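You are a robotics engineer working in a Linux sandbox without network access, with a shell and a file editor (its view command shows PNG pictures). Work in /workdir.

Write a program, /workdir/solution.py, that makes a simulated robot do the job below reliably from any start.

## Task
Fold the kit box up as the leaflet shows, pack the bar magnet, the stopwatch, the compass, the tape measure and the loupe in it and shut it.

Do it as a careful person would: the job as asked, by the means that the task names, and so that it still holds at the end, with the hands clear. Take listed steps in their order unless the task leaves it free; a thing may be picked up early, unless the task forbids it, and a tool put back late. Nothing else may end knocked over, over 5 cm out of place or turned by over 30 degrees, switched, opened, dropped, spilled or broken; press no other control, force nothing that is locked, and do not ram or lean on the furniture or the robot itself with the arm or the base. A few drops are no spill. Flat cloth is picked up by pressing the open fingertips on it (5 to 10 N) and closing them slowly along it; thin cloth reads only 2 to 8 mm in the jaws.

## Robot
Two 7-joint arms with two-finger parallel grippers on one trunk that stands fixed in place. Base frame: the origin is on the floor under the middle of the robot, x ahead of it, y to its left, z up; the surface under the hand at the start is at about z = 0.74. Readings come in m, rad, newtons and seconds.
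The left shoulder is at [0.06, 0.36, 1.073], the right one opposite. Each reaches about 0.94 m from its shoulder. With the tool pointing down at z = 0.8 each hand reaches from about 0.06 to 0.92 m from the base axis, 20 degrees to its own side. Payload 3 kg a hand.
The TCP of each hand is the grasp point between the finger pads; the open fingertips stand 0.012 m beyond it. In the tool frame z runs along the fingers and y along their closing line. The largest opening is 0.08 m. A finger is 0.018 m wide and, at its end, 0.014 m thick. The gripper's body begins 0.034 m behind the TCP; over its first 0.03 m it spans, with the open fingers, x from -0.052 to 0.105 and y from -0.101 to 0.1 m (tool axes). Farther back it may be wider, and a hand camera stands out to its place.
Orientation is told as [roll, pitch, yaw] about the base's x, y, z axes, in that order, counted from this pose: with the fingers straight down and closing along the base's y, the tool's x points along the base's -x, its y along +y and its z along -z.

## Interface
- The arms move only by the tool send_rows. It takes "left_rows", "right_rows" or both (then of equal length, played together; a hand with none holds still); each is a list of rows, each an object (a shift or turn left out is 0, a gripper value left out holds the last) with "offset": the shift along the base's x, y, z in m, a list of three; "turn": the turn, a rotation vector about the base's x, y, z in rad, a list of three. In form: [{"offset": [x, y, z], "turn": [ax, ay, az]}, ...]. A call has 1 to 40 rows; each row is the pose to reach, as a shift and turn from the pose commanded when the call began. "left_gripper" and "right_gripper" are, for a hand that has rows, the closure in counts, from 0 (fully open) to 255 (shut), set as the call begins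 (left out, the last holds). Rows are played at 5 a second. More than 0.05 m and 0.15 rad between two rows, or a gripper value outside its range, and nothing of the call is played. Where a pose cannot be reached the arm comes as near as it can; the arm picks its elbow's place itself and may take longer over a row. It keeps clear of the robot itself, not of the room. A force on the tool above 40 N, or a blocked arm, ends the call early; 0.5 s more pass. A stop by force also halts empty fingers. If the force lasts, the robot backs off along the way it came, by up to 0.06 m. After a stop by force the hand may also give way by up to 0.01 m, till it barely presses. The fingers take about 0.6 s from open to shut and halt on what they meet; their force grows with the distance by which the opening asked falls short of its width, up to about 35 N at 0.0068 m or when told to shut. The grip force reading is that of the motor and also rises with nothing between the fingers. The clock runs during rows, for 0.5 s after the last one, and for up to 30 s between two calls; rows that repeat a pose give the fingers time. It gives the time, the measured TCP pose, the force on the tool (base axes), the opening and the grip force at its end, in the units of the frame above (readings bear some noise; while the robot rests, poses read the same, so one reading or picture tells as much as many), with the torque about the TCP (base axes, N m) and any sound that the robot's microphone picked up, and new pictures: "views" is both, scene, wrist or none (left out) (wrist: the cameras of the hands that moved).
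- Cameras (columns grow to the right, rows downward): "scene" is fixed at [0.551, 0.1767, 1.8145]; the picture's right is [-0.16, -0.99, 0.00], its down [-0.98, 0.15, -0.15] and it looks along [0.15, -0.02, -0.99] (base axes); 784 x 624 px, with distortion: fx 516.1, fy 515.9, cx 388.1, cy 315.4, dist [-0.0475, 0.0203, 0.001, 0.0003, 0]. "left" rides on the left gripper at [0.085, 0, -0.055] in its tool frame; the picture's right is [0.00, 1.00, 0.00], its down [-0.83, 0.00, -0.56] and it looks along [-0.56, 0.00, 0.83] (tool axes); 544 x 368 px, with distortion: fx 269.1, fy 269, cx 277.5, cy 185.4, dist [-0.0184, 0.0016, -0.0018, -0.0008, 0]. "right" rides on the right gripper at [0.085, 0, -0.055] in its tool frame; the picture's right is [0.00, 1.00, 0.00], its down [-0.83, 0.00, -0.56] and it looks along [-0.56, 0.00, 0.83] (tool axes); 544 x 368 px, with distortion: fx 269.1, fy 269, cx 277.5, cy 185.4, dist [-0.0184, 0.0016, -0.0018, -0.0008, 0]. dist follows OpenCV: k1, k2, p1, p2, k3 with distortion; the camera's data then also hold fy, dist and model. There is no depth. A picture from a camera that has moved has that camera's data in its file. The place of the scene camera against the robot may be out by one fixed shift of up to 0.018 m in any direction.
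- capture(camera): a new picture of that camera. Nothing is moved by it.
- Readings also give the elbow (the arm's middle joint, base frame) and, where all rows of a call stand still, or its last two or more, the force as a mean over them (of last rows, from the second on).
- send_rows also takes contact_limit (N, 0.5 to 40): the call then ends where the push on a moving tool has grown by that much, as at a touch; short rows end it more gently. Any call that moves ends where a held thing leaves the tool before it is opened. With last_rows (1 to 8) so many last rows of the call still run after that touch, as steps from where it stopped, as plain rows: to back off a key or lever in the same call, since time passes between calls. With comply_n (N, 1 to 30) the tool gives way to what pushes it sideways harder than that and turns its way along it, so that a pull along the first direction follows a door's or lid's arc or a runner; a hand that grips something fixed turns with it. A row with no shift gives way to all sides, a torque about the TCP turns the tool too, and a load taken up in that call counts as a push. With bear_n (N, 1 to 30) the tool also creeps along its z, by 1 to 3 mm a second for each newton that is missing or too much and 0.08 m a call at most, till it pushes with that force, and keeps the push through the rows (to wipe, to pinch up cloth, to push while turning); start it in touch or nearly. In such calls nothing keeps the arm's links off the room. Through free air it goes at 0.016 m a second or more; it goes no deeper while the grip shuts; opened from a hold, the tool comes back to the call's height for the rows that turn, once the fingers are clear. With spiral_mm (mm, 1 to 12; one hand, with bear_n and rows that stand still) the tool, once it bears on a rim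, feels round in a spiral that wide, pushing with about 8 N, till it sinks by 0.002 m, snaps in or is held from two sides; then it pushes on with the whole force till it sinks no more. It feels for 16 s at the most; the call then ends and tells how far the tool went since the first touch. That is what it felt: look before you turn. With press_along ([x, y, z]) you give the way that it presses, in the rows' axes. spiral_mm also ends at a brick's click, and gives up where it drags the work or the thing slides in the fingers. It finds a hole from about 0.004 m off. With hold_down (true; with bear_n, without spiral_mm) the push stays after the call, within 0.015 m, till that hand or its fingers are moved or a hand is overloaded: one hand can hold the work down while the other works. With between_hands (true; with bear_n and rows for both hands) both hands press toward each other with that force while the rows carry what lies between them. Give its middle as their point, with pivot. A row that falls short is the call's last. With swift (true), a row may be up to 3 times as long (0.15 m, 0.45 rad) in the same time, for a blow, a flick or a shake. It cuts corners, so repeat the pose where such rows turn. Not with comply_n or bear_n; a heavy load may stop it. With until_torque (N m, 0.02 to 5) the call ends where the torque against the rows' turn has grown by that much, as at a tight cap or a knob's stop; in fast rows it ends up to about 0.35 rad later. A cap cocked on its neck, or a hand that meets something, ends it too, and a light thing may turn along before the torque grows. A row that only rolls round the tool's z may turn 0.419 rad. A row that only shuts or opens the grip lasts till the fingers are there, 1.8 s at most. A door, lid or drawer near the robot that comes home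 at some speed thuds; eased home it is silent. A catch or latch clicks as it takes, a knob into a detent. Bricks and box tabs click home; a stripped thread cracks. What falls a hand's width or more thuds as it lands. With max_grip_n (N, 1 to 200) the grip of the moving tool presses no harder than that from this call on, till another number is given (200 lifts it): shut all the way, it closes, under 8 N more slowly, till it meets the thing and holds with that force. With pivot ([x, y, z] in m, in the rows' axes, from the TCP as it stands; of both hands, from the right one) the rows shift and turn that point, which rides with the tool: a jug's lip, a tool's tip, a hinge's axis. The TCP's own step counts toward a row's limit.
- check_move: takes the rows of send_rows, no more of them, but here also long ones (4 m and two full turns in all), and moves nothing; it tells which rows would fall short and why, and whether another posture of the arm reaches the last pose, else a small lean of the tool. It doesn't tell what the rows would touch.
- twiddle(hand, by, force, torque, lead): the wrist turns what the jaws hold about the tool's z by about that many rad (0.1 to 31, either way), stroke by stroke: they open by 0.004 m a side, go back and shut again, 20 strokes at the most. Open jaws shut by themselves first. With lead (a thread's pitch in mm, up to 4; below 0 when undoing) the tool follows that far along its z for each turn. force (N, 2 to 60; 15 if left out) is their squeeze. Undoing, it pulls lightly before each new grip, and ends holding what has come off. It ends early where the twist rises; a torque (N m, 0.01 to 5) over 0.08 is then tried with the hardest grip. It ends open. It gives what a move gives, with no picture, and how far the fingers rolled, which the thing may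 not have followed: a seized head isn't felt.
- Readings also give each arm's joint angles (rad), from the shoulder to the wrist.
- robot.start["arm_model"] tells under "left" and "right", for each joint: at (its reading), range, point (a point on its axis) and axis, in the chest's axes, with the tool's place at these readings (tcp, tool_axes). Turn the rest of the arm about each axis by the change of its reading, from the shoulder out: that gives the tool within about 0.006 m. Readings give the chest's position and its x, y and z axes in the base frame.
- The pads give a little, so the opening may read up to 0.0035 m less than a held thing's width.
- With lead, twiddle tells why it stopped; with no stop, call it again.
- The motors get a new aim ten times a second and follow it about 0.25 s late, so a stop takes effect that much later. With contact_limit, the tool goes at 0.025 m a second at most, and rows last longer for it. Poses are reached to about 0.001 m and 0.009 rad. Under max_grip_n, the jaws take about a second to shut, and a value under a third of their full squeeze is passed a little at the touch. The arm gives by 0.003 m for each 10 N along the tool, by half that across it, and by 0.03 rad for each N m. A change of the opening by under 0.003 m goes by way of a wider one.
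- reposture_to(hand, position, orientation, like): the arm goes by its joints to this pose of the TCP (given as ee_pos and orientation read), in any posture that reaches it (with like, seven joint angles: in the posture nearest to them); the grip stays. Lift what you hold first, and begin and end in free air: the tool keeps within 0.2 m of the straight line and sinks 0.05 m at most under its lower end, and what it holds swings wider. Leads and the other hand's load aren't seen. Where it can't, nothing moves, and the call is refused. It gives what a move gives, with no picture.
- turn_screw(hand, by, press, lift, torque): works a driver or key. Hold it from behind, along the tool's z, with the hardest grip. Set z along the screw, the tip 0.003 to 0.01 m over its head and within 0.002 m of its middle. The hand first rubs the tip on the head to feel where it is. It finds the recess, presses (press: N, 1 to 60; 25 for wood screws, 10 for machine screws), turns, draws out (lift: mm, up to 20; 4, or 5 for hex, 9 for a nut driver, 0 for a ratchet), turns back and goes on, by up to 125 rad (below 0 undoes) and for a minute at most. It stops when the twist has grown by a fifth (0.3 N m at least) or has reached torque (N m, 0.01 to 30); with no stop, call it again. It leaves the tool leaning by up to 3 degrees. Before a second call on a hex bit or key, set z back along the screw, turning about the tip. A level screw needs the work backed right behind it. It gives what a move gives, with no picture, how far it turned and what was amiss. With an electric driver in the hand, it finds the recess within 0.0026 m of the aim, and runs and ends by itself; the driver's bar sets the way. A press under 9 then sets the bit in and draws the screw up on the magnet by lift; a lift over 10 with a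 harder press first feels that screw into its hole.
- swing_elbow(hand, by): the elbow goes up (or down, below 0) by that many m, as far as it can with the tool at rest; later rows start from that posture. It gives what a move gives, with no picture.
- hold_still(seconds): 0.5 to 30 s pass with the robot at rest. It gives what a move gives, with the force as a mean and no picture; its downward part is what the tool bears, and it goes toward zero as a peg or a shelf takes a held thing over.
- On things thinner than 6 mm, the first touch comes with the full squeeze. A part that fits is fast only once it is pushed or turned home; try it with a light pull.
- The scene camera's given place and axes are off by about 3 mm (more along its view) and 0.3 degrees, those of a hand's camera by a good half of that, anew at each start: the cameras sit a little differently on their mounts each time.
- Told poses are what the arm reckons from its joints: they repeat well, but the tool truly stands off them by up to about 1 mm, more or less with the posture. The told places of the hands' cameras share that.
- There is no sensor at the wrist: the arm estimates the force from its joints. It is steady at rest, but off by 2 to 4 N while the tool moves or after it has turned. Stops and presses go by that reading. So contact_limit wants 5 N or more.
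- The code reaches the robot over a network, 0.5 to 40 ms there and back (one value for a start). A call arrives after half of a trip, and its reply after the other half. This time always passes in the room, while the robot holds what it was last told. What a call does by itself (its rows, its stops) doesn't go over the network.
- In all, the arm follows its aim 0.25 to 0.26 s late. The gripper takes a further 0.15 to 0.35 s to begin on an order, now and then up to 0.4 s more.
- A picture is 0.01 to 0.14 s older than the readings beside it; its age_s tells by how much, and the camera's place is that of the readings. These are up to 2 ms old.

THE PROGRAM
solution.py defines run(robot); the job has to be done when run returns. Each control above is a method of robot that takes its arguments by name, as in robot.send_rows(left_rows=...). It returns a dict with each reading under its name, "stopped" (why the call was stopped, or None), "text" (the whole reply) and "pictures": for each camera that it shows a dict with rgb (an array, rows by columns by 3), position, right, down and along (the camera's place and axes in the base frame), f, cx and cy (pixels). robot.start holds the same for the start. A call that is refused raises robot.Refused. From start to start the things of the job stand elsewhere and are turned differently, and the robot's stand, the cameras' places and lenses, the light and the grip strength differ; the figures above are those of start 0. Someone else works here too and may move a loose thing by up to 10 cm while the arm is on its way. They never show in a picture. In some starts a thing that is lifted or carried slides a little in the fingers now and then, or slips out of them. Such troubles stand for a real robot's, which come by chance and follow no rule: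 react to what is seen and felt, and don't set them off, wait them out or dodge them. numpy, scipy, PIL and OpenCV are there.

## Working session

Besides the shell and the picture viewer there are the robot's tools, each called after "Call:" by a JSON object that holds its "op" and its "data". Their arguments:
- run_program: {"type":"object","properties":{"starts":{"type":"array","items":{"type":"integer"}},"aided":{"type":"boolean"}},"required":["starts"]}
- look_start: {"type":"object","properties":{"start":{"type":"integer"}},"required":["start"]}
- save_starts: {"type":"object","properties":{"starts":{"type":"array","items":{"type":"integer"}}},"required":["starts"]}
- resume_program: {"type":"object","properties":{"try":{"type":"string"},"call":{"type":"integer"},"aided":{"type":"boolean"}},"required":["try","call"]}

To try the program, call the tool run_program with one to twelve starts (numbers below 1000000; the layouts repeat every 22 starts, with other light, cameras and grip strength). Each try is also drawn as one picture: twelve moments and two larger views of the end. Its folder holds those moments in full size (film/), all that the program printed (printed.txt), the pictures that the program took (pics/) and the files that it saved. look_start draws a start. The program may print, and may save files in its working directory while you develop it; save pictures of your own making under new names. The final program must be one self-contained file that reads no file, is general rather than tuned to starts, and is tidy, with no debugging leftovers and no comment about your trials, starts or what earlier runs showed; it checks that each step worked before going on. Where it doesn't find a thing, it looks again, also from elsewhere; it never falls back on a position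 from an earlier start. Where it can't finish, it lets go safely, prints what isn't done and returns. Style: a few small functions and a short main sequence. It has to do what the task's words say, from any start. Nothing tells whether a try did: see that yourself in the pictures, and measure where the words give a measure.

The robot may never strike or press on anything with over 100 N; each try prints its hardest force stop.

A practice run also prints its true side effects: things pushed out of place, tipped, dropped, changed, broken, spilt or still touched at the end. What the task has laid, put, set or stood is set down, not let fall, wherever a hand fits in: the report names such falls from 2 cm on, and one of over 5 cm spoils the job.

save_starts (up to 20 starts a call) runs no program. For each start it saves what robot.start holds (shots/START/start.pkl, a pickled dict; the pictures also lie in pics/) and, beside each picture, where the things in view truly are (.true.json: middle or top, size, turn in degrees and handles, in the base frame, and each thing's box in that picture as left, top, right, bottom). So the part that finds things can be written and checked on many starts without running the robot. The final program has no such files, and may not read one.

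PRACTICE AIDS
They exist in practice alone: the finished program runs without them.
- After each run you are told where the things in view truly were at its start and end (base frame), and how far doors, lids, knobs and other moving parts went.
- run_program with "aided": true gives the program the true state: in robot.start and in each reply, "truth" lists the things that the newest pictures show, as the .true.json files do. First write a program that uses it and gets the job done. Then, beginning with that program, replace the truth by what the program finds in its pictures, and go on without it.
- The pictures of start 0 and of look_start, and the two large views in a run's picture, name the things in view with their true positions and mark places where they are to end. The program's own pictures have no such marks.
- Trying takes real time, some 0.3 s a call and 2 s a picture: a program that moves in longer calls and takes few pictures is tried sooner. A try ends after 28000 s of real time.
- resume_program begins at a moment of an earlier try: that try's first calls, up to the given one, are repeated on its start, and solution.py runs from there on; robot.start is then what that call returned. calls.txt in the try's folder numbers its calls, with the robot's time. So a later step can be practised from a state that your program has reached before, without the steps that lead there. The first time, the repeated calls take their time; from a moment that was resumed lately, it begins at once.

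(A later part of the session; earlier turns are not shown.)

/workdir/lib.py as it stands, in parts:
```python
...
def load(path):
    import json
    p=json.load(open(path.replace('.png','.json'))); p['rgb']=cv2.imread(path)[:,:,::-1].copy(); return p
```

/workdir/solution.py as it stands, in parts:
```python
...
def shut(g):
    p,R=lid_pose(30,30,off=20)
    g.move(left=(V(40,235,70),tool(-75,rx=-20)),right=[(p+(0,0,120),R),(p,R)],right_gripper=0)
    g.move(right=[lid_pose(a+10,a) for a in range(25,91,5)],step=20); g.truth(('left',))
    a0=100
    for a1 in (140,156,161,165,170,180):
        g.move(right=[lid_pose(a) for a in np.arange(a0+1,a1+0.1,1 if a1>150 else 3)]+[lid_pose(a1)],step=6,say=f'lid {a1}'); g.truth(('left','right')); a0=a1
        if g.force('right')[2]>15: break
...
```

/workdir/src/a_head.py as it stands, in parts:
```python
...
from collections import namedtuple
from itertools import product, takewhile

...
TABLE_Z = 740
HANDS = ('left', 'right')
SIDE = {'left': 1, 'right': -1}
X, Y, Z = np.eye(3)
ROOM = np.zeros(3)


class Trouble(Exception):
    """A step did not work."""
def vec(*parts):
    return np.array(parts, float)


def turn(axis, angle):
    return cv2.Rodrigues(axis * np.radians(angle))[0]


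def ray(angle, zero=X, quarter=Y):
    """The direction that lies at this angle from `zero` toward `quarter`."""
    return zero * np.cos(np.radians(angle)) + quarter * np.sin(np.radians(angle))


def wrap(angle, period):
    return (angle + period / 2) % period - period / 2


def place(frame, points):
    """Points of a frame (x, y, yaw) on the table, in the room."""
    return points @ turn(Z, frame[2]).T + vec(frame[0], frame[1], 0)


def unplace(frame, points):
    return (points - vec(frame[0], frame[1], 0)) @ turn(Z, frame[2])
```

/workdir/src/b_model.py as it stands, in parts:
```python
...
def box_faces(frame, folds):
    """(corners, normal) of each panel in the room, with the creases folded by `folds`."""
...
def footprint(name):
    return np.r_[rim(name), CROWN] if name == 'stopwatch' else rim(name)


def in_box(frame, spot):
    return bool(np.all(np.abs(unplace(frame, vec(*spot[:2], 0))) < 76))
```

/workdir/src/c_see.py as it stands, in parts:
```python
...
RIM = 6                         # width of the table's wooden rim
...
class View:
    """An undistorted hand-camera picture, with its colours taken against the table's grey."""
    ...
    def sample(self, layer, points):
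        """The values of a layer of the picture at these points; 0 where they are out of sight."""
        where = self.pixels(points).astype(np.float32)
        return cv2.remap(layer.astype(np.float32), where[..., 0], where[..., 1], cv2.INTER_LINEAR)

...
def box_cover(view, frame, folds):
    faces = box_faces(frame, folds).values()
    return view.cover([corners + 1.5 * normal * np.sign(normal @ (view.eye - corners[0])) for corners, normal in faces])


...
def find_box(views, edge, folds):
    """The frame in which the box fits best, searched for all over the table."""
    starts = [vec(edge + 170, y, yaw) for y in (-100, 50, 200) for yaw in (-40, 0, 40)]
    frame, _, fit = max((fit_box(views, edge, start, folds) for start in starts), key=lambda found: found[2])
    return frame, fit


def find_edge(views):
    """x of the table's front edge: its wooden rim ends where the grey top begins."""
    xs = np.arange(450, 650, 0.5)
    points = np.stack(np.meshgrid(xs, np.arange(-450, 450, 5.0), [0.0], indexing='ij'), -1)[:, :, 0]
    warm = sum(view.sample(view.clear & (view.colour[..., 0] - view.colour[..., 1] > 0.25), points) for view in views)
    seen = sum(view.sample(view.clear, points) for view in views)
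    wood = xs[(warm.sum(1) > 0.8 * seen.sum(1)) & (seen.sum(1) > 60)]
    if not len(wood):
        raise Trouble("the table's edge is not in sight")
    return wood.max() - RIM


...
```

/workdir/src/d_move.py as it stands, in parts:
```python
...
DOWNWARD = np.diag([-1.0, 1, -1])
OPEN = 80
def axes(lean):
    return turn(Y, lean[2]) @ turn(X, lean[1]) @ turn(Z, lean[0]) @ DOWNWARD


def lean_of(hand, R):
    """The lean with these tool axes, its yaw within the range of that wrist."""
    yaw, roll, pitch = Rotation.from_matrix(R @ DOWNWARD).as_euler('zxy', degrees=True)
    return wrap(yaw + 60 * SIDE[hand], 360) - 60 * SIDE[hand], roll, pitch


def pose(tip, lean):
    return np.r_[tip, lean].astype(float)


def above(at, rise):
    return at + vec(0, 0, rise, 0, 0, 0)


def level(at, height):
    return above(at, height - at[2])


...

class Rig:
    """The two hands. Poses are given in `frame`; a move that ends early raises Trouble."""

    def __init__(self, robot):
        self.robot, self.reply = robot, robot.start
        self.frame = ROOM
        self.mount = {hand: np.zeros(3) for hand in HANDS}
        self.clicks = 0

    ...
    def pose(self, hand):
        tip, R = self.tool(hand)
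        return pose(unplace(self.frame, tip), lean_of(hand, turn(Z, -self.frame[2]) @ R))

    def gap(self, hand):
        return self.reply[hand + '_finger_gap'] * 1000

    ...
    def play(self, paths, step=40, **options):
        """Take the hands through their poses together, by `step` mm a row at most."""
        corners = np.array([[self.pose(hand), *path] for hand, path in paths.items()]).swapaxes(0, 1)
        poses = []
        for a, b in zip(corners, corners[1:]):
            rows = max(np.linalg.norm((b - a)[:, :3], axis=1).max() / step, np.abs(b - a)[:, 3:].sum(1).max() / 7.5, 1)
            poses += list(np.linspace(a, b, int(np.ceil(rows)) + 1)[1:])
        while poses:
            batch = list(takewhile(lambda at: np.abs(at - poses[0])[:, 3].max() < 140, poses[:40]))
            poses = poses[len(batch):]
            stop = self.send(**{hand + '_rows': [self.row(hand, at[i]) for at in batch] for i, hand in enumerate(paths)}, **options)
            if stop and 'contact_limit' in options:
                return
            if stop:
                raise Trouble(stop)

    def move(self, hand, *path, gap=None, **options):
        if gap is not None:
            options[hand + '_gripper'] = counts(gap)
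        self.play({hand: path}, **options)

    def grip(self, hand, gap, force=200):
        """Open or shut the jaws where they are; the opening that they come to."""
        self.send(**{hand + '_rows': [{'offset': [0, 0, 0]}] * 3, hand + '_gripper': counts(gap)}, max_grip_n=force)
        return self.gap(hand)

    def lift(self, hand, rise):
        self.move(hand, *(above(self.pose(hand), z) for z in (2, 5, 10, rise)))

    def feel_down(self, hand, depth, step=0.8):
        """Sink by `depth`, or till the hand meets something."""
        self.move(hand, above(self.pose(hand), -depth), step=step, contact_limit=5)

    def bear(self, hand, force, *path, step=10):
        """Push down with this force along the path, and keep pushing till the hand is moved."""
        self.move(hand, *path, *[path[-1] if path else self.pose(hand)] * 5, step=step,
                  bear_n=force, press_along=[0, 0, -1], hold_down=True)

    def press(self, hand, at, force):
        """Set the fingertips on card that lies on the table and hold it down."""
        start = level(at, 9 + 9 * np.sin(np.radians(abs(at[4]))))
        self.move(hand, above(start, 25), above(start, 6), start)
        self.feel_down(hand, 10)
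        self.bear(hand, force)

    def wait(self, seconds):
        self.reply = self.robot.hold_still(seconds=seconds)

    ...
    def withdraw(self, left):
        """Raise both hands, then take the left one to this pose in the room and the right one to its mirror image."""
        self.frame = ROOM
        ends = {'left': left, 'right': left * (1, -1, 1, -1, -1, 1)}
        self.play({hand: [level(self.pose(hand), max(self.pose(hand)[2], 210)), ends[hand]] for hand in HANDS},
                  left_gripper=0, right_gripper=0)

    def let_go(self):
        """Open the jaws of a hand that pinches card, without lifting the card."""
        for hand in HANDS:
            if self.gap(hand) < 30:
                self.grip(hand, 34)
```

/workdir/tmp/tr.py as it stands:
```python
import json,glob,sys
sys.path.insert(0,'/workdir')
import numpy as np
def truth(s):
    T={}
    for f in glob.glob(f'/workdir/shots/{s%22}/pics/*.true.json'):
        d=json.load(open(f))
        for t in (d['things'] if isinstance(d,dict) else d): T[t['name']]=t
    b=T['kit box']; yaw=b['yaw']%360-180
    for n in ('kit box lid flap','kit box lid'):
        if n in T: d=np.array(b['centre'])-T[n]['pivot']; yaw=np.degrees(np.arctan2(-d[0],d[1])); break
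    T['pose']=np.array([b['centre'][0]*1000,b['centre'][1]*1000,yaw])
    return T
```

```bash
cd /workdir && python3 - <<'E'
s=open('src/d_move.py').read()
s=s.replace('class Rig:','class Hands:').replace("np.abs(b - a)[:, 3:].sum(1).max() / 7.5, 1)","np.abs(b - a)[:, 3:].sum(1).max() / spin, 1)")
s=s.replace("        poses = []\n","        poses, spin = [], min(0.75 * step, 7.5)\n")
s=s.replace("""    def feel_down(self, hand, depth, step=0.8):
        \"\"\"Sink by `depth`, or till the hand meets something.\"\"\"
        self.move(hand, above(self.pose(hand), -depth), step=step, contact_limit=5)
""","""    def feel(self, hand, at, step=0.8, limit=5):
        \"\"\"Go to this pose, or till the hand meets something; how far short it stays.\"\"\"
        self.move(hand, at, step=step, contact_limit=limit)
        return np.linalg.norm((self.pose(hand) - at)[:3])
""").replace("self.feel_down(hand, 10)","self.feel(hand, above(start, -10))")
open('src/d_move.py','w').write(s)
E
cat > src/e_plan.py <<'E'
# ---------------------------------------------------------------- keeping track and keeping clear

CELL, CORNER, GRID = 2, vec(380, -620, 0), (380, 620, 90)
OVER_EDGE = [pose((594, 195, 243), (0, 0, 25)), pose((640, 240, 320), (0, 0, 20))]
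OVER_TABLE = [pose((590, 250, 340), (0, 0, 0)), pose((720, 195, 280), (0, 0, 0)), pose((620, 320, 260), (0, 0, 15))]


def cells(points):
    return np.clip((points - CORNER) / CELL + 0.5, 0, np.subtract(GRID, 1)).astype(np.int32)


def find_clutter(views, edge, frame, folds):
    """A map of the heights of what else stands on the table, taken to rise steeply from its foot."""
    points = np.moveaxis(np.indices(GRID[:2] + (1,))[..., 0], 0, -1) * CELL + CORNER
    marks = np.zeros(GRID[:2], np.uint8)
    for view in views:
        strange = (np.linalg.norm(view.colour[..., :2], axis=2) > 0.15) | (view.colour[..., 2] > 0.3)
        box = cv2.dilate(box_cover(view, frame, folds), np.ones((11, 11)))
        marks |= (view.sample(strange & view.clear & (box == 0), points) > 0.5) & (points[..., 0] > edge + 20)
    for operation, size in ((cv2.MORPH_CLOSE, 11), (cv2.MORPH_OPEN, 31)):
        marks = cv2.morphologyEx(marks, operation, np.ones((size, size)))
    return np.minimum(cv2.distanceTransform(marks, cv2.DIST_L2, 5) * CELL * 2, 250).astype(np.uint8)


class Space:
    """The free room round things that stand on the table, height by height."""

    def __init__(self, shapes, heights=0):
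        for corners in shapes:
            foot = cv2.convexHull(cells(corners)[:, [1, 0]].copy())
            heights = np.maximum(heights, cv2.fillConvexPoly(np.zeros(GRID[:2], np.uint8), foot, int(corners[:, 2].max() + 1.5)))
        self.levels = np.array([np.minimum(cv2.distanceTransform((heights <= z).astype(np.uint8), cv2.DIST_L2, 5) * CELL, 99)
                                for z in range(0, GRID[2] * CELL, CELL)], np.uint8)

    def room(self, points):
        """How far it is, sideways, from each point to something that reaches higher."""
        x, y, z = cells(points).T
        return self.levels[z, x, y].astype(float)

    def crowding(self, points, margin):
        return (np.maximum(margin - self.room(points), 0) ** 2).sum()


class Rig(Hands):
    """The hands and what they have seen: the table's edge, the box, the things and the clutter."""

    def __init__(self, robot):
        super().__init__(robot)
        self.edge = self.box = self.clutter = None
        self.folds, self.spots = {}, {}

    def see_box(self, views, free):
        """Measure the box's frame and these creases; whether the box was found."""
        frame, folds, fit = fit_box(views, self.edge, self.box, self.folds, free)
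        if fit < 0.6:
            frame, folds, fit = fit_box(views, self.edge, find_box(views, self.edge, self.folds), self.folds, free)
        if fit >= 0.6:
            self.box, self.folds = frame, folds
        return fit >= 0.6

    def look(self, *free):
        """Look at the box by the table's edge. Poses are then given in its frame."""
        for lookout in OVER_EDGE + OVER_TABLE:
            self.withdraw(lookout)
            if self.see_box(self.views(*HANDS), free):
                self.frame = self.box
                return
        raise Trouble('the box is not in sight')

    def survey(self, *wanted):
        """Look over the table till the box and the wanted things are found. Poses are then given in the room."""
        spots = {}
        for lookout in OVER_TABLE + OVER_EDGE:
            self.withdraw(lookout)
            views = self.views(*HANDS)
            if self.see_box(views, ()):
                spots = {**find_things(views, self.box, THINGS), **spots}
                if lookout is OVER_TABLE[0] or self.clutter is None:
                    self.clutter = find_clutter(views, self.edge, self.box, self.folds)
                if all(name in spots for name in wanted):
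                    self.spots.update(spots)
                    return
        raise Trouble('not in sight: ' + (', '.join(name for name in wanted if name not in spots) or 'the box'))

    def space(self, skip, taboo=()):
        """The free room for handling the thing `skip`; `taboo` are places where it must not be left."""
        things = [place(spot, footprint(name) + (THINGS[name].height + 3) * Z) for name, spot in self.spots.items() if name != skip]
        return Space(things + [corners for corners, _ in box_faces(self.box, self.folds).values()] + list(taboo), self.clutter)

    def edge_at(self, y):
        """X of the table's edge at this Y of the box frame."""
        return (self.edge - place(self.box, y * Y)[0]) / np.cos(np.radians(self.box[2]))

    def work_frame(self, inward=42):
        return vec(self.edge + inward, 40, 0)


def calibrate(rig, hand):
    """Find how far a hand's camera sits off its told place: that error turns round with the hand."""
    middle, seen = vec(0, 90 * SIDE[hand] - 30, 0), []
    rig.frame = rig.box
    for yaw in vec(45, -135) * SIDE[hand]:
        rig.move(hand, pose(middle - 65 * ray(yaw) + 240 * Z, (yaw, 0, 0)))
        seen.append(place(fit_box(rig.views(hand), rig.edge, rig.box, rig.folds)[0], middle))
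    if np.linalg.norm(seen[0] - seen[1]) < 16:
        rig.mount[hand] += (seen[0] - seen[1]) / 2 @ rig.tool(hand)[1]
    rig.withdraw(OVER_TABLE[0])


def get_bearings(rig):
    """Bring the arms into a posture with the elbows in, and find the table's edge, the box and the things."""
    for hand in HANDS:
        tcp = OVER_TABLE[0][:3] * (1, SIDE[hand], 1) + (TABLE_Z + 12) * Z
        rig.reply = rig.robot.reposture_to(hand=hand, position=(tcp / 1000).tolist(), orientation=[0, 0, 0],
                                           like=[0.1, -0.03, 0.1, 2.05, 0, 1.12, 0.2])
    for lookout in OVER_TABLE[:1] + OVER_EDGE:
        rig.withdraw(lookout)
        views = rig.views(*HANDS)
        rig.edge = find_edge(views)
        if rig.edge:
            break
    else:
        raise Trouble("the table's edge is not in sight")
    rig.box = find_box(views, rig.edge, rig.folds)
    for hand in HANDS:
        calibrate(rig, hand)
    rig.edge = find_edge(rig.views(*HANDS)) or rig.edge
    rig.survey(*THINGS)
    return True


E
cat > src/f_pack.py <<'E'
# ---------------------------------------------------------------- handling the things

SHOULDER, WRIST, REACH = vec(60, 360, 333), 180, 800
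LOW, OVER_WALLS = 5, 12         # heights of the fingertips; from the second the gripper's body clears the box
BODY = np.array([(x, y, -46) for x in range(-52, 33, 12) for y in range(-100, 101, 10)]
                + [(x, y, -53) for x in range(45, 106, 12) for y in range(-45, 46, 10)])


def gripper(gap):
    """Points on the underside of the gripper, in its own axes."""
    fingers = [(x, s * (gap / 2 + out), z) for x in (-9, 0, 9) for s in (1, -1) for out, z in ((0, 0), (7, 0), (14, 0), (19, -23), (24, -42))]
    return np.r_[fingers, BODY]


def posed(at, points):
    return at[:3] + points @ axes(at[3:]).T


def reaches(hand, at):
    """Whether the arm has this pose of the room within its length and its wrist's turn."""
    arm = posed(at, -WRIST * Z) - SHOULDER * (1, SIDE[hand], 1)
    twist = at[3] - np.degrees(np.arctan2(arm[1], arm[0])) + 60 * SIDE[hand]
    return np.linalg.norm(arm) < REACH and abs(twist) < 150 and -80 < at[1] * SIDE[hand] < 480


def choose_grip(rig, name, space, tilts, hands=HANDS):
    """(hand, pose) of the freest grip on a thing, tilted about the jaws' line if it lies far off."""
    thing, (x, y, direction) = THINGS[name], rig.spots[name]
    shape, options = gripper(thing.width + 18), []
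    for hand, offset, flip, tilt, z in product(hands, thing.grips, (-90, 90), tilts, (LOW, OVER_WALLS - 1.5)):
        lean = lean_of(hand, turn(Z, direction + offset + flip) @ turn(Y, tilt) @ DOWNWARD)
        at = pose((x, y, z + 9 * np.sin(np.radians(abs(tilt)))), lean)
        if reaches(hand, at) and posed(at, shape)[:, 2].min() > 4:
            effort = abs(tilt) + abs(lean[0] + 45 * SIDE[hand]) / 5 + 15 * z - y * SIDE[hand] + abs(offset) * (name == 'stopwatch')
            options.append((space.crowding(posed(at, shape), 12) + effort, hand, at))
    return min(options, key=lambda option: option[0])[1:] if options else (None, None)


def pick(rig, name, space, tilts):
    """Grip a thing where a close look finds it: the hand, its pose and the thing's foot in its axes."""
    hand, at = choose_grip(rig, name, space, tilts)
    if hand is None:
        raise Trouble(f'the {name} is out of reach')
    width = THINGS[name].width
    rig.move(hand, level(at, 240))
    for _ in range(TRIES):
        rig.move(hand, above(at, 70))
        seen = find_things(rig.views(hand), rig.box, [name])
        if not seen or np.linalg.norm((seen[name] - rig.spots[name])[:2]) > 25:
            raise Trouble(f'the {name} is no longer where it was')
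        rig.spots.update(seen)
        before, (_, at) = at, choose_grip(rig, name, space, tilts, [hand])
        if at is None:
            raise Trouble(f'the {name} is out of reach')
        if np.linalg.norm((at - before)[:2]) < 10:
            break
    rig.move(hand, above(at, 70), above(at, 24), gap=width + 18, step=25)
    if rig.feel(hand, at, step=3, limit=8) > 5:
        raise Trouble(f'something is in the way of the grip on the {name}')
    if not -7 < rig.grip(hand, 0, force=20) - width < 4:
        rig.grip(hand, width + 18)
        raise Trouble(f'the grip on the {name} missed')
    at = rig.pose(hand)
    foot = place((*at[:2], rig.spots[name][2]), footprint(name) + 3 * in_box(rig.box, at) * Z)
    return hand, at, (foot - at[:3]) @ axes(at[3:])


def carry(rig, hand, name, space, foot, goal):
    """Take the held thing to the goal, as low as it safely goes, and lower it; whether it got there."""
    start, shape = rig.pose(hand), np.r_[gripper(THINGS[name].width), foot]
    way = np.concatenate([posed(at, shape) for at in np.linspace(level(start, 0), level(goal, 0), 30)])
    height = 10 + next((z for z in range(30, 160, 5) if space.room(way + z * Z).min() > 8), 160)
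    rig.move(hand, above(start, 4), level(start, height), level(goal, height), step=25)
    rig.move(hand, level(goal, height))
    return rig.feel(hand, goal, step=3, limit=8) < 8


def shift(rig, name, tilts, choose_goal, taboo=()):
    """Pick a thing up and set it down where `choose_goal` says, or else where it was."""
    space, width = rig.space(name, taboo), THINGS[name].width
    hand, start, foot = pick(rig, name, space, tilts)
    try:
        arrived = carry(rig, hand, name, space, foot, choose_goal(rig, hand, name, space, start, foot))
    except Trouble as trouble:
        print(trouble)
        arrived = False
    if not arrived and rig.gap(hand) > width - 10:
        carry(rig, hand, name, space, foot, start)
    rig.grip(hand, width + 7)
    rig.lift(hand, 70)


def parking_place(rig, hand, name, space, start, foot):
    """The nearest free place on the table at which the thing can be gripped upright."""
    shape = gripper(THINGS[name].width + 7)
    goals = [pose((x, y * SIDE[hand], start[2] + 0.5), start[3:]) for x in np.arange(rig.edge + 70, 850, 10) for y in range(100, 421, 10)]
    return min((at for at in goals if reaches(hand, pose(at[:3] + 20 * X, (0, 0, 0))) and reaches(hand, at)), default=start,
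               key=lambda at: space.crowding(posed(at, shape), 12) + space.crowding(posed(at, foot) * (1, 1, 0), 12)
               + space.crowding(posed(at, foot) + 8 * Z, 45) / 20 + np.linalg.norm(at - start))


def place_in_box(rig, hand, name, space, start, foot):
    """The thing's own slot in the box, or the nearest place that is free."""
    thing, options = THINGS[name], []
    shape = np.r_[gripper(thing.width + 7), foot]
    steps = [0, -2, 2, -4, 4, -8, 8] + [s * d for d in range(14, 115, 8) for s in (1, -1)]
    for dx, dy, spin in product(steps, steps, range(-90, 270, 15)):
        tip = vec(thing.slot[0] + dx, thing.slot[1] + dy, max(start[2] + 3, OVER_WALLS))
        if np.abs(tip[:2]).max() < 70:
            yaw = wrap(rig.box[2] + thing.slot[2] - 90 + spin + 60 * SIDE[hand], 360) - 60 * SIDE[hand]
            options.append((np.hypot(dx, dy) + abs(wrap(spin, 180)) / 3 + abs(yaw - start[3]) / 100, pose(place(rig.box, tip), (yaw, 0, 0))))
    return min((option for option in options if reaches(hand, option[1])), default=(0, start),
               key=lambda option: option[0] + space.crowding(posed(option[1], shape), 5))[1]


def park(rig, name, taboo=()):
    shift(rig, name, (-36, -27, -18, -9, 0, 9, 18, 27, 36), parking_place, taboo)


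def pack(rig, name):
    """Put a thing in the box; one that cannot be gripped upright is brought nearer first."""
    rig.survey(name)
    if in_box(rig.box, rig.spots[name]):
        return True
    space = rig.space(name)
    hand, at = choose_grip(rig, name, space, [0])
    if hand and space.room(posed(at, gripper(THINGS[name].width + 18))).min() > 3:
        shift(rig, name, [0], place_in_box)
    else:
        park(rig, name)
    return False


def clear_work_place(rig):
    """Set aside what lies where the blank is to be slid and folded."""
    rig.survey(*THINGS)
    work = rig.work_frame()
    taboo = [corners for frame in np.linspace(rig.box, work, 12) for corners, _ in box_faces(frame, {}).values()]
    taboo += [place(work, np.array(list(product((-140, x), ys, [0])))) for x, ys in ((150, (-342, 203)), (205, (-295, 150)))]
    space = Space(taboo)
    for name, spot in rig.spots.items():
        if space.room(place(spot, rim(name))).min() == 0:
            park(rig, name, taboo)
            return False
    return True


E
cat > src/g_fold.py <<'E'
# ---------------------------------------------------------------- folding

class Stroke(namedtuple('Stroke', 'hand crease out length lean')):
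    """How one finger of the open hand swings a panel, from behind its rim, round its crease."""

    def at(self, angle, slack=-2, depth=12):
        R = axes(self.lean)
        with_pad = abs(R[:, 1] @ self.out) > 0.5
        push = R[:, int(with_pad)] * -np.sign(R[:, int(with_pad)] @ self.out)
        along = ray(angle, self.out, Z)
        edge = vec(*self.crease, 2.5) + self.length * along + 1.5 * ray(angle - 90, self.out, Z)
        touch = edge + depth * (R[:, 2] if along @ push < 0 else -along) - slack * push
        return pose(touch + (40 * push if with_pad else 47 * R[:, 1] - 9 * push), self.lean)

    def hover(self, rig, angle=0):
        rig.move(self.hand, above(self.at(angle, 10, 16), 120), gap=OPEN)

    def get_behind(self, rig, angle=0):
        start = self.at(angle, 10, 16)
        rig.move(self.hand, above(start, 120), above(start, 35), gap=OPEN)
        rig.move(self.hand, start, step=15)

    def bend(self, rig, first, last, seconds=5, step=5):
        """Bend the crease past where it is to stay, hold it there and ease it back."""
        rig.move(self.hand, *(self.at(angle) for angle in np.arange(first, last + 1, 5)), step=step)
        rig.wait(seconds)
        rest = last / 2 - 5
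        rig.move(self.hand, *(self.at(angle, 3) for angle in np.arange(last - 5, rest, -10)),
                 self.at(rest, 6), self.at(rest, 8, -15), step=2 * step)
        rig.lift(self.hand, 60)


FAR_SIDE = Stroke('left', (86.6, 35), X, 51.6, (-90, -10, 22))
NEAR_SIDE = Stroke('left', (-86.6, 35), -X, 51.6, (-90, -10, -20))
FRONT = Stroke('left', (-71, 81.5), Y, 106, (0, -20, 0))
BACK = Stroke('right', (-61, -81.5), -Y, 204, (90, 24, 0))
FAR_WING = Stroke('right', (82, -250), X, 42, (90, 14, 22))
NEAR_WING = Stroke('right', (-82, -250), -X, 42, (90, 14, -20))
FLAP = Stroke('right', (-61, -285.6), -Y, 43.4, (90, 24, 0))
ON_FLOOR = pose((0, -102, 0), (0, 0, 4))
ON_FRONT = pose((0, 163, 0), (-90, -10, 0))
ON_LID = pose((5, -176, 0), (90, -36, 0))


def hold_down(rig, hand, at, force=22, gap=OPEN):
    rig.move(hand, level(at, 110), gap=gap)
    rig.press(hand, at, force)


def measure(rig, tolerance, expected):
    """Whether these creases stand at about the expected angles."""
    rig.folds.update(expected)
    rig.look(*expected)
    return all(abs(rig.folds[name] - angle) < tolerance for name, angle in expected.items())


def at_edge(rig):
    return bool(np.all(np.abs(rig.box - rig.work_frame()) < (6, 12, 1.5)))


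def slide_to_edge(rig):
    """Slide the blank under two fingertips till its near side overhangs the table's edge."""
    rig.look()
    if at_edge(rig):
        return True
    hold_down(rig, 'right', ON_FLOOR - (0, 0, 0, 0, 0, 12), 15)
    held = rig.pose('right')
    rig.frame = rig.work_frame()
    rig.bear('right', 15, held, step=7)
    rig.lift('right', 40)
    rig.box = rig.frame
    return False


def rock(rig, hand, pivot, angle, force):
    start = rig.pose(hand)
    rig.bear(hand, force, *(pose(pivot + turn(Y, a) @ (start[:3] - pivot), start[3:] + (0, 0, a))
                            for a in np.linspace(0, angle, 11)))


def seesaw(rig, holder, at, stroke):
    """Rock the blank over the table's edge, so that the stroke's finger gets under a panel on its far side."""
    pivot = vec(rig.edge_at(at[1]), at[1], 0)
    stroke.hover(rig)
    hold_down(rig, holder, pose(pivot + 24 * X, at[3:]), 12)
    rock(rig, holder, pivot, -9.5, 12)
    closing = axes(stroke.lean)[:, 1]
    under = [pose(vec(*stroke.crease, z) + (stroke.length + out) * X - 40 * closing * np.sign(closing[0]), stroke.lean)
             for out, z in ((9, 40), (9, 6), (-11, 6))]
    rig.move(stroke.hand, under[0])
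    rig.move(stroke.hand, *under[1:], step=8)
    rock(rig, holder, pivot, 10.5, 22)


def fold_far_side(rig):
    if rig.folds.get('far side', 0) < 25:
        insist(rig, slide_to_edge, 6) if not at_edge(rig) else None
        seesaw(rig, 'right', pose((0, -55, 0), (90, 16, 0)), FAR_SIDE)
        FAR_SIDE.bend(rig, 20, 80, seconds=0.5)
        rig.lift('right', 70)
        rig.folds['far side'] = 38
    hold_down(rig, 'right', ON_FLOOR)
    FAR_SIDE.get_behind(rig, rig.folds['far side'] - 5)
    FAR_SIDE.bend(rig, rig.folds['far side'], 135)
    return measure(rig, 12, {'far side': 77})


def fold_near_side(rig):
    hold_down(rig, 'right', ON_FLOOR)
    NEAR_SIDE.get_behind(rig, rig.folds.get('near side', 0) * 0.8)
    NEAR_SIDE.bend(rig, 0, 135)
    return measure(rig, 12, {'near side': 76})


def fold_ear(rig, hand, sx, sy):
    """Swing an ear in with a finger's corner, then pinch it against its side so that it stays square."""
    def corner(angle):
        lean = (-90 * sy, -8 * sy, sx * np.interp(angle, (25, 70), (18, 0)))
        touch = vec(sx * 91, sy * 78.3, 20) + 1.5 * ray(angle, sx * X, sy * Y) + 47 * ray(angle + 90, sx * X, sy * Y)
        return pose(touch + axes(lean) @ (9, -28 * sx * sy, 0), lean)

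    def beside(x, y, z=24):
        return pose((sx * x, sy * y, z), (-90 * sy, -8 * sy, 0))

    rig.move(hand, level(corner(-18), 100), gap=56)
    rig.move(hand, corner(-18), step=25)
    rig.move(hand, *map(corner, [*range(-10, 101, 10), 100, 100, 100, 100]), step=7)
    rig.move(hand, beside(30, 108), beside(45, 130), beside(84, 130), step=20)
    rig.move(hand, beside(84, 70), beside(78, 50), step=7)
    rig.grip(hand, 19)
    rig.wait(4)
    rig.grip(hand, 56)
    rig.move(hand, beside(84, 70), beside(84, 92), beside(84, 92, 100), step=15)


def fold_ears(rig, which):
    hand, holder, at, sy = ('left', 'right', ON_FLOOR, 1) if which == 'front' else ('right', 'left', ON_FRONT, -1)
    ears = {f'near {which} ear': -1, f'far {which} ear': 1}
    hold_down(rig, holder, at, 24)
    for name, sx in ears.items():
        if rig.folds.get(name, 0) < 65:
            fold_ear(rig, hand, sx, sy)
    return measure(rig, 25, dict.fromkeys(ears, 90))


def grip_wall(rig, hand, at, goal, approach=0):
    """Pinch a wall of the box and set the box down in the frame `goal` by it."""
    rig.move(hand, level(at + approach, 100), gap=46)
    rig.move(hand, at + approach, at, step=20)
    if not 1 < rig.grip(hand, 0) < 14:
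        raise Trouble('the grip on the wall missed')
    rig.box = rig.frame = goal
    rig.move(hand, at, step=8)


def release_wall(rig, hand):
    rig.grip(hand, 40)
    rig.lift(hand, 90)


FRONT_GRIP = pose((30, 78, 30), (0, 0, 0))


def fold_front(rig):
    """Raise the front wall, roll its inner wall over the ears and press the tabs into their slots."""
    def hook(y, z, roll=20):
        return pose(vec(40, y, z) + 27 * axes((0, -roll, 0))[:, 1], (0, -roll, 0))

    def arc(y, z, radius, angles):
        return [hook(*(vec(y, z, 0) + radius * ray(angle))[:2]) for angle in angles]

    grip_wall(rig, 'right', pose((-86.6, -45, 28), (90, 20, 0)), rig.work_frame(), vec(-5, 0, 0, 0, 0, 0))
    if rig.folds.get('front', 0) < 25:
        FRONT.get_behind(rig)
        FRONT.bend(rig, 0, 80, seconds=1, step=10)
    rig.move('left', hook(192, 140), hook(192, 52), gap=40)
    rig.move('left', *arc(81.5, 2.5, 92, range(30, 91, 10)), step=10)
    rig.move('left', *arc(77, 55, 39, range(100, 171, 10)), step=4)
    release_wall(rig, 'right')
    rig.move('left', hook(39, 45, 14), hook(40, 33, 6), hook(41, 22, 0), step=4)
    for z in (17, 16, 13):
        rig.move('left', *[pose((40, 70, z), (0, 0, 0))] * 4, gap=26, step=4)
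        rig.move('left', *[pose((40, 77, z), (0, 0, 0))] * 8, gap=0, step=4)
        if rig.gap('left') < 11:
            break
    pinched = rig.gap('left') < 11
    rig.grip('left', 30)
    rig.lift('left', 70)
    if pinched:
        rig.grip('left', 0)
        rig.move('left', pose((30, 77, 62), (0, 0, 0)), step=10)
        rig.feel('left', pose((30, 77, 50), (0, 0, 0)))
        for force in (12, 12, 28, 28):
            rig.bear('left', force)
        rig.lift('left', 40)
    square = measure(rig, 12, dict.fromkeys(('front', 'far side', 'near side'), 90)) if rig.folds.update(top=90, inner=90) is None else 0
    return square and pinched and rig.clicks > 0


def raise_lid(rig, goal):
    """Stand the back wall and the lid up, with the box held by its front wall."""
    stroke = BACK._replace(length=BACK.length + 43.4 * (rig.folds.get('flap', 0) < 45))
    angle = rig.folds.get('back', 0) + 0.75 * rig.folds.get('lid', 0)
    grip_wall(rig, 'left', FRONT_GRIP, goal)
    stroke.get_behind(rig, angle)
    return stroke, angle


def crease_back(rig):
    """Crease the back wall upright, then lay it and the lid down again to have them flat for their own creases."""
    stroke, angle = raise_lid(rig, rig.work_frame())
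    stroke.bend(rig, angle, 90, seconds=0.5, step=12)
    flat = pose((0, -190, 0), (0, 0, 0))
    rig.move('right', level(rig.pose('right'), 250), pose((0, -150, 250), (0, 0, 0)), pose((0, -150, 170), (0, 0, 0)))
    rig.move('right', level(flat, 34), step=12)
    rig.press('right', flat, 15)
    rig.wait(5)
    rig.lift('right', 90)
    release_wall(rig, 'left')
    return measure(rig, 15, {'back': 10, 'lid': 0})


def set_box(rig, goal):
    grip_wall(rig, 'left', FRONT_GRIP, goal)
    release_wall(rig, 'left')


def reach_lid(rig):
    """Take the left hand over the box to the lid, with the box by the edge and the right hand out of its way."""
    if not at_edge(rig):
        set_box(rig, rig.work_frame())
    FAR_WING.hover(rig)
    rig.move('left', pose((0, -60, 160), ON_LID[3:]))


def fold_far_wing(rig):
    reach_lid(rig)
    angle = rig.folds.get('far wing', 0)
    if angle < 30:
        seesaw(rig, 'left', ON_LID, FAR_WING)
    else:
        hold_down(rig, 'left', ON_LID - (20, 0, 0, 0, 0, 0), gap=50)
        FAR_WING.get_behind(rig, angle - 10)
    FAR_WING.bend(rig, max(angle, 25), 145)
    return measure(rig, 10, {'far wing': 84})


def fold_near_wing_and_flap(rig):
    reach_lid(rig)
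    hold_down(rig, 'left', ON_LID, 25, gap=50)
    for name, stroke, last in (('near wing', NEAR_WING, 145), ('flap', FLAP, 135)):
        angle = rig.folds.get(name, 0)
        if angle < last / 2:
            rig.move('right', level(rig.pose('right'), 120))
            stroke.get_behind(rig, angle * 0.8)
            stroke.bend(rig, angle, last)
    return measure(rig, 10, {'near wing': 83, 'flap': 77})


def bring_inward(rig):
    """Set the box wholly on the table for packing."""
    set_box(rig, rig.work_frame(110))
    rig.look('back')
    return rig.box[0] > rig.edge + 95


def stand_lid(rig):
    rig.look('back')
    stroke, angle = raise_lid(rig, rig.box)
    stroke.bend(rig, angle, 95, seconds=2, step=12)
    release_wall(rig, 'left')
    rig.folds.update(back=45, lid=3)
    rig.look('back', 'lid')
    return rig.folds['back'] > 30


def on_lid(angle, back=90):
    """The right hand with its front finger on the lid and its rear finger behind the back wall."""
    lean = (0, 32, 0)
    R = axes(lean)
    crease = vec(0, -81.5, 2.5) + 51.3 * ray(back, -Y, Z) + 1.5 * ray(angle - 90, -Y, Z)
    if angle < 58:
        return pose(crease + 152.8 * ray(angle, -Y, Z) + R @ (0, -54, 16), lean)
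    if angle < 148:
        return pose(crease + np.interp(angle, (58, 80, 112, 148), (137, 130, 130, 91)) * ray(angle, -Y, Z) - 54 * R[:, 1], lean)
    y, slope = 80 * R[1, 1] - 83.5, np.radians(180 - angle)
    return pose(vec(0, y, 53.8 + (y + 81.5) * np.tan(slope) + 1.5 / np.cos(slope)) - 40 * R[:, 1], lean)


def on_flap(y, z):
    lean = (-90, -35, 0)
    return pose(vec(0, y, z) + 9 * axes(lean)[:, 0], lean)


def shut_lid(rig):
    """Swing the lid over with the right hand while the left one guides the flap in behind the front wall."""
    start = on_lid(30, 30) - (0, 20, 0, 0, 0, 0)
    rig.play({'left': [on_flap(260, 130)] * 2, 'right': [above(start, 150), start]})
    rig.move('right', *(on_lid(angle, angle) for angle in range(30, 91, 5)), step=20)
    rig.move('right', *map(on_lid, [*range(93, 153, 3), 152]), step=10)
    rig.move('left', on_flap(110, 110), on_flap(82, 108), step=20)
    rig.move('left', on_flap(72, 104), on_flap(58, 97), step=3)
    rig.play({'left': [on_flap(64, 70)], 'right': [on_lid(165)]}, step=3)
    rig.play({'left': [on_flap(67, 70)], 'right': [on_lid(168)]}, step=1.5)
    rig.move('left', on_flap(76, 72), on_flap(130, 90), step=10)
    rig.move('right', on_lid(180), step=1.5)
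    rig.wait(6)
    rig.move('right', *(rig.pose('right') + (0, -y, z, 0, 0, 0) for y, z in ((4, 4), (20, 40), (60, 120))), step=8)
    rig.wait(5)
    return measure(rig, 8, {'back': 88, 'lid': 91})


E
cat > src/h_run.py <<'E'
# ---------------------------------------------------------------- the job

def insist(rig, step, tries):
    """Repeat a step till it finds its work done."""
    for _ in range(tries):
        try:
            if step(rig):
                return
        except Trouble as trouble:
            print(trouble)
            rig.let_go()
            rig.look()
    raise Trouble(f'it did not work in {tries} tries')


STEPS = [
    ('find the box and the things', get_bearings, 2),
    ('clear a place for the folding', clear_work_place, 9),
    ("slide the blank to the table's edge", slide_to_edge, 8),
    ('fold the far side up', fold_far_side, TRIES),
    ('fold the near side up', fold_near_side, TRIES),
    ('fold the front ears in', partial(fold_ears, which='front'), TRIES),
    ('fold the back ears in', partial(fold_ears, which='back'), TRIES),
    ('fold the front wall over the ears', fold_front, TRIES),
    ('crease the back wall', crease_back, TRIES),
    ('fold the far wing in', fold_far_wing, TRIES),
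    ('fold the near wing and the flap in', fold_near_wing_and_flap, TRIES),
    ('set the box wholly on the table', bring_inward, TRIES),
    *((f'pack the {name}', partial(pack, name=name), 8) for name in THINGS),
    ('stand the lid up', stand_lid, TRIES),
    ('shut the lid', shut_lid, TRIES)]


def run(robot):
    rig = Rig(robot)
    for done, (what, step, tries) in enumerate(STEPS):
        try:
            insist(rig, step, tries)
        except (Trouble, robot.Refused) as trouble:
            print(f'Could not {what}: {trouble}.')
            print('Not done:', '; '.join(what for what, *_ in STEPS[done:]))
            return
    print('The box is folded, packed and shut.')
E
python3 - <<'E'
s=open('/workdir/src/a_head.py').read()
s=s.replace('from itertools','from functools import partial\nfrom itertools').replace("ROOM = np.zeros(3)\n","ROOM = np.zeros(3)\nTRIES = 3\n")
open('/workdir/src/a_head.py','w').write(s)
s=open('/workdir/src/c_see.py').read()
s=s.replace("""    frame, _, fit = max((fit_box(views, edge, start, folds) for start in starts), key=lambda found: found[2])
    return frame, fit
""","""    return max((fit_box(views, edge, start, folds) for start in starts), key=lambda found: found[2])[0]
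""").replace("""    if not len(wood):
        raise Trouble("the table's edge is not in sight")
    return wood.max() - RIM""","""    return wood.max() - RIM if len(wood) else None""")
open('/workdir/src/c_see.py','w').write(s)
E
cat > dbg.py <<'E'


# ======================= DEBUG HARNESS (never in the final file)
import json as _json, time as _time
np.set_printoptions(precision=1, suppress=True, linewidth=220)
_TRUE={'near side':'right side','far side':'left side','near front ear':'right front ear','far front ear':'left front ear','near back ear':'right back ear','far back ear':'left back ear','front':'front wall','top':'wall top','inner':'inner wall','back':'back wall','lid':'lid','near wing':'right lid wing','far wing':'left lid wing','flap':'lid flap'}
_SH=lambda n:''.join(w[0] for w in n.split()).upper() if ' ' in n else n[:3]
class _Spy:
    def __init__(s,r): s.r=r; s.n=0; s.T={}; s.start=r.start; s.Refused=r.Refused; s.t=0
    def __getattr__(s,k):
        f=getattr(s.r,k)
        def g(**kw):
            s.n+=1
            try: o=f(**kw)
            except s.r.Refused as e: print('   REFUSED',s.n,k,str(e)[:300]); raise
            s.t=o.get('time',s.t)
            if k=='capture':
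                tr=o.get('truth') or []
                for t in (tr['things'] if isinstance(tr,dict) else tr): s.T[t['name']]=t
            else:
                s.T={}
                odd=[l[:200] for l in o['text'].split('\n') if not l.startswith(('time','left_','right_','chest','left joints','right joints','stops so far','truth')) and 'as much as was asked' not in l]
                if odd: print('   !',s.n,k,odd)
                if o['left_elbow'][1]>0.43: print('   ! elbow',s.n,o['left_elbow'])
                if VERBOSE and k=='send_rows': print('    ',s.n,' | '.join(f"{h[0]} {np.array(o[h+'_ee_pos'])*1000-(0,0,740)} F{np.array(o[h+'_wrist_force'])} g{o[h+'_finger_gap']*1000:.1f}" for h in HANDS if h+'_rows' in kw))
            return o
        return g
def _true_frame(T):
    b=T.get('kit box')
    if not b or 'centre' not in b: return None
    return vec(b['centre'][0]*1000,b['centre'][1]*1000,b['yaw']%360-180)
_fit_box=fit_box
def fit_box(*a,**k):
    out=_fit_box(*a,**k); _fit_box.last=out[2]; return out
_see=Rig.see_box
def _see_box(self,views,free):
    ok=_see(self,views,free); T=self.robot.T; tf=_true_frame(T)
    tr={n:T['kit box '+m]['now'] for n,m in _TRUE.items() if 'kit box '+m in T and 'now' in T['kit box '+m]}
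    print(f"  see {self.robot.n} fit {_fit_box.last:.2f} box {self.box}",('err %s tilt %s'%(self.box-tf,T['kit box'].get('tilt')) if tf is not None else ''),' '.join(f"{_SH(n)}={self.folds[n]:.0f}" for n in free),'| true',' '.join(f"{_SH(n)}={a:.0f}" for n,a in tr.items() if abs(a)>1) if free else '')
    return ok
Rig.see_box=_see_box
_find_things=find_things
def find_things(views,frame,names):
    out=_find_things(views,frame,names); T=_SPY.T
    def err(n):
        if n not in out: return 'MISSING'
        if n in T and 'centre' in T[n]:
            d=out[n][:2]-np.array(T[n]['centre'][:2])*1000; return f"({out[n][0]:.0f},{out[n][1]:.0f}) e{d[0]:.0f},{d[1]:.0f}"
        return f"({out[n][0]:.0f},{out[n][1]:.0f})"
    print('  things',_SPY.n,' '.join(f"{n[:4]}{err(n)}" for n in names)); return out
_carry=carry
def carry(rig,hand,name,space,foot,goal):
    print('  carry',rig.robot.n,name,hand,rig.pose(hand),f'gap {rig.gap(hand):.1f} ->',goal,'box',unplace(rig.box,goal[:3])[:2])
    ok=_carry(rig,hand,name,space,foot,goal); print('   arrived',ok,rig.pose(hand),f'gap {rig.gap(hand):.1f}') if not ok or VERBOSE else 0; return ok
_run=run
def run(robot):
    global _SPY,Rig,STEPS
    _SPY=_Spy(robot); _Rig=Rig; allsteps=STEPS
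    def make(r):
        rig=_Rig(r)
        if RESUME:
            rig.edge=RESUME['edge']; rig.box=vec(*RESUME['box']); rig.frame=vec(*RESUME['frame']); rig.folds=RESUME['folds']; rig.clicks=RESUME['clicks']
            rig.mount={h:vec(*m) for h,m in RESUME['mount'].items()}; rig.spots={n:vec(*p) for n,p in RESUME['spots'].items()}; _SPY.n=RESUME['call']
        return rig
    Rig=make
    def wrap_step(i,what,f):
        def g(rig):
            print(f'== {i} {what} (call {_SPY.n}, t={_SPY.t:.0f})')
            if rig.box is not None:
                with open('states.txt','a') as o: o.write(_json.dumps(dict(step=i,call=_SPY.n,edge=float(rig.edge),box=list(map(float,rig.box)),frame=list(map(float,rig.frame)),folds={k:float(v) for k,v in rig.folds.items()},clicks=rig.clicks,mount={h:list(map(float,m)) for h,m in rig.mount.items()},spots={n:list(map(float,p)) for n,p in rig.spots.items()}))+'\n')
            ok=f(rig)
            if i==0: print('  edge',rig.edge,'mount',rig.mount)
            return ok
        return g
    STEPS=[(w,wrap_step(i,w,f),n) for i,(w,f,n) in enumerate(allsteps)][(RESUME['step'] if RESUME else 0):STOP]
    _run(_SPY)
    print('END t',_SPY.t)
E
cat > mk.py <<'E'
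"""mk.py [final] | [stop=N] [verbose] [resume=RUN:STEP[:k]]  -> solution.py"""
import sys,glob,json
a=dict((x.split('=')+[1])[:2] for x in sys.argv[1:])
src=''.join(open(f).read() for f in sorted(glob.glob('/workdir/src/*.py')))
if 'final' not in a:
    res=None
    if 'resume' in a:
        run,step,*k=a['resume'].split(':'); d=glob.glob(f'/workdir/runs/{run}*')[0]
        res=[r for r in map(json.loads,open(d+'/states.txt')) if r['step']==int(step)][int(k[0]) if k else 0]
        print('resume',d,'call',res['call'])
    src+=f"\nRESUME={res!r}\nSTOP={a.get('stop')}\nVERBOSE={'verbose' in a}\n"+open('/workdir/dbg.py').read()
    if 'extra' in a: src+=open('/workdir/'+a['extra']).read()
open('/workdir/solution.py','w').write(src); compile(src,'solution.py','exec'); print(len(src.splitlines()),'lines')
E
python3 mk.py final
cat > tmp/t5.py <<'E'
from tr import *
from lib import load
exec(''.join(open(f).read() for f in sorted(glob.glob('/workdir/src/*.py'))))
import time
np.set_printoptions(precision=1,suppress=True,linewidth=200)
def view(f):
    p=load(f); C=np.array([p['right'],p['down'],p['along']]).T
    tool=C@np.array([[0,1,0],[-0.829,0,-0.559],[-0.559,0,0.829]]); tcp=np.array(p['position'])*1000-(0,0,740)-tool@(85,0,-55)
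    return View(p,(tcp+12*tool[:,2],tool),np.zeros(3))
class Fake: start={}
ims=[]
for s in range(101,108):
    vs=[view(f'/workdir/runs/035_start{s}/pics/{f}.png') for f in ('002_left','003_right')]
    rig=Rig(Fake); rig.edge=find_edge(vs); rig.box=find_box(vs,rig.edge,{}); rig.spots=find_things(vs,rig.box,THINGS)
    t0=time.time(); rig.clutter=find_clutter(vs,rig.edge,rig.box,{}); sp=rig.space(None); t1=time.time()
    im=np.dstack([rig.clutter,255*(sp.levels[0]==0),255*(sp.levels[4]==0)]).astype(np.uint8)
    for n in THINGS:
        space=rig.space(n); t2=time.time(); h,at=choose_grip(rig,n,space,(-36,-27,-18,-9,0,9,18,27,36)); t3=time.time()
        pts=posed(at,gripper(THINGS[n].width+18))
        print(s,n[:5],rig.spots[n],h,at,'room',space.room(pts).min(),f'{t1-t0:.1f} {t3-t2:.1f}s')
        for c in cells(pts[:30]): im[c[0],c[1]]=255
    ims.append(cv2.resize(im[::-1,::-1],None,fx=.8,fy=.8))
ims+= [ims[0]*0]*2
cv2.imwrite('s.png',np.vstack([np.hstack(ims[i:i+3]) for i in (0,3,6)]))
E
cd tmp && python3 t5.py
```

```text
1071 lines
101 bar m [765.4 339.2   0. ] left [765.4 339.2   5.  -90.    0.    0. ] room 43.0 0.3 0.0s
101 stopw [ 919.  -277.2  111. ] right [ 919.  -277.2   10.3  197.3   12.2  -34.1] room 21.0 0.3 0.1s
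101 compa [654.7 291.5  99. ] left [654.7 291.5   5.  -51.    0.    0. ] room 60.0 0.3 0.1s
101 tape  [832.  271.6  32. ] left [832.  271.6   5.  -28.    0.    0. ] room 22.0 0.3 0.1s
101 loupe [ 803.8 -295.2   56. ] right [ 803.8 -295.2    5.    56.     0.     0. ] room 58.0 0.3 0.0s
102 bar m [744. 310.   8.] left [744. 310.   5. -82.   0.   0.] room 13.0 0.2 0.0s
102 stopw [ 820.7 -318.6  426. ] right [ 820.7 -318.6    5.   -24.     0.     0. ] room 39.0 0.2 0.1s
102 compa [577.3 288.  432. ] left [577.3 288.    5.  -48.    0.    0. ] room 99.0 0.2 0.1s
102 tape  [807.4 343.1  16. ] left [807.4 343.1   5.  -44.    0.    0. ] room 14.0 0.2 0.1s
102 loupe [ 735.8 -328.4    8. ] right [ 735.8 -328.4    5.     8.     0.     0. ] room 54.0 0.2 0.0s
103 bar m [757.7 310.5  -5. ] left [757.7 310.5   5.  -95.    0.    0. ] room 27.0 0.2 0.0s
103 stopw [ 879.1 -318.1  111. ] right [ 879.1 -318.1    7.8   20.1    6.4  -16.9] room 48.0 0.2 0.1s
103 compa [616.2 284.1 417. ] left [616.2 284.1   5.  -48.    0.    0. ] room 91.0 0.2 0.1s
103 tape  [832.1 271.7   0. ] left [832.1 271.7   5.  -45.    0.    0. ] room 40.0 0.2 0.1s
103 loupe [ 578.  -346.3    7. ] right [ 578.  -346.3    5.     7.     0.     0. ] room 99.0 0.2 0.0s
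104 bar m [741.5 361.7  36. ] left [741.5 361.7   5.  -54.    0.    0. ] room 46.0 0.2 0.0s
104 stopw [ 817.7 -285.1  114. ] right [ 817.7 -285.1    5.    24.     0.     0. ] room 65.0 0.2 0.1s
104 compa [745.9 271.4 423. ] left [745.9 271.4   5.  -42.    0.    0. ] room 19.0 0.2 0.1s
104 tape  [869.7 226.1  16. ] left [869.7 226.1   7.8 -42.6 -12.4 -13.2] room 88.0 0.2 0.1s
104 loupe [ 747.3 -374.4  -10. ] right [ 747.3 -374.4    5.    80.     0.     0. ] room 66.0 0.2 0.0s
105 bar m [770.2 316.   -8. ] left [770.2 316.    5.  -98.    0.    0. ] room 37.0 0.2 0.0s
105 stopw [ 821.2 -353.3   96. ] right [ 821.2 -353.3    5.     6.     0.     0. ] room 55.0 0.2 0.1s
105 compa [575.5 263.  420. ] left [575.5 263.    5.  -45.    0.    0. ] room 99.0 0.2 0.1s
105 tape  [857.2 279.8   4. ] left [857.2 279.8   6.4 -40.6  -5.9  -6.8] room 54.0 0.2 0.1s
105 loupe [ 742.5 -383.5  -12. ] right [ 742.5 -383.5    5.    78.     0.     0. ] room 22.0 0.2 0.0s
106 bar m [740.5 343.9   2. ] left [740.5 343.9   5.  -88.    0.    0. ] room 49.0 0.2 0.0s
106 stopw [ 844.9 -347.6  105. ] right [ 844.9 -347.6    5.    15.     0.     0. ] room 64.0 0.2 0.1s
106 compa [632.6 262.5 432. ] left [632.6 262.5   5.  -48.    0.    0. ] room 64.0 0.2 0.1s
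106 tape  [841.7 311.5 -15. ] left [841.7 311.5   5.  -45.    0.    0. ] room 56.0 0.2 0.1s
106 loupe [ 760.  -365.7   34. ] right [ 760.  -365.7    5.    34.     0.     0. ] room 46.0 0.2 0.0s
107 bar m [742.1 331.   -2. ] left [742.1 331.    5.  -92.    0.    0. ] room 30.0 0.2 0.0s
107 stopw [ 908.9 -318.6  408. ] right [ 908.9 -318.6   10.3  143.9  -23.2  -28.4] room 79.0 0.2 0.1s
107 compa [658.5 312.3 402. ] left [658.5 312.3   5.  -48.    0.    0. ] room 34.0 0.2 0.1s
107 tape  [814.3 273.   12. ] left [814.3 273.    5.  -48.    0.    0. ] room 49.0 0.2 0.1s
107 loupe [ 598.1 -351.4    5. ] right [ 598.1 -351.4    5.     5.     0.     0. ] room 99.0 0.2 0.0s<string>:470: RuntimeWarning: overflow encountered in multiply
```

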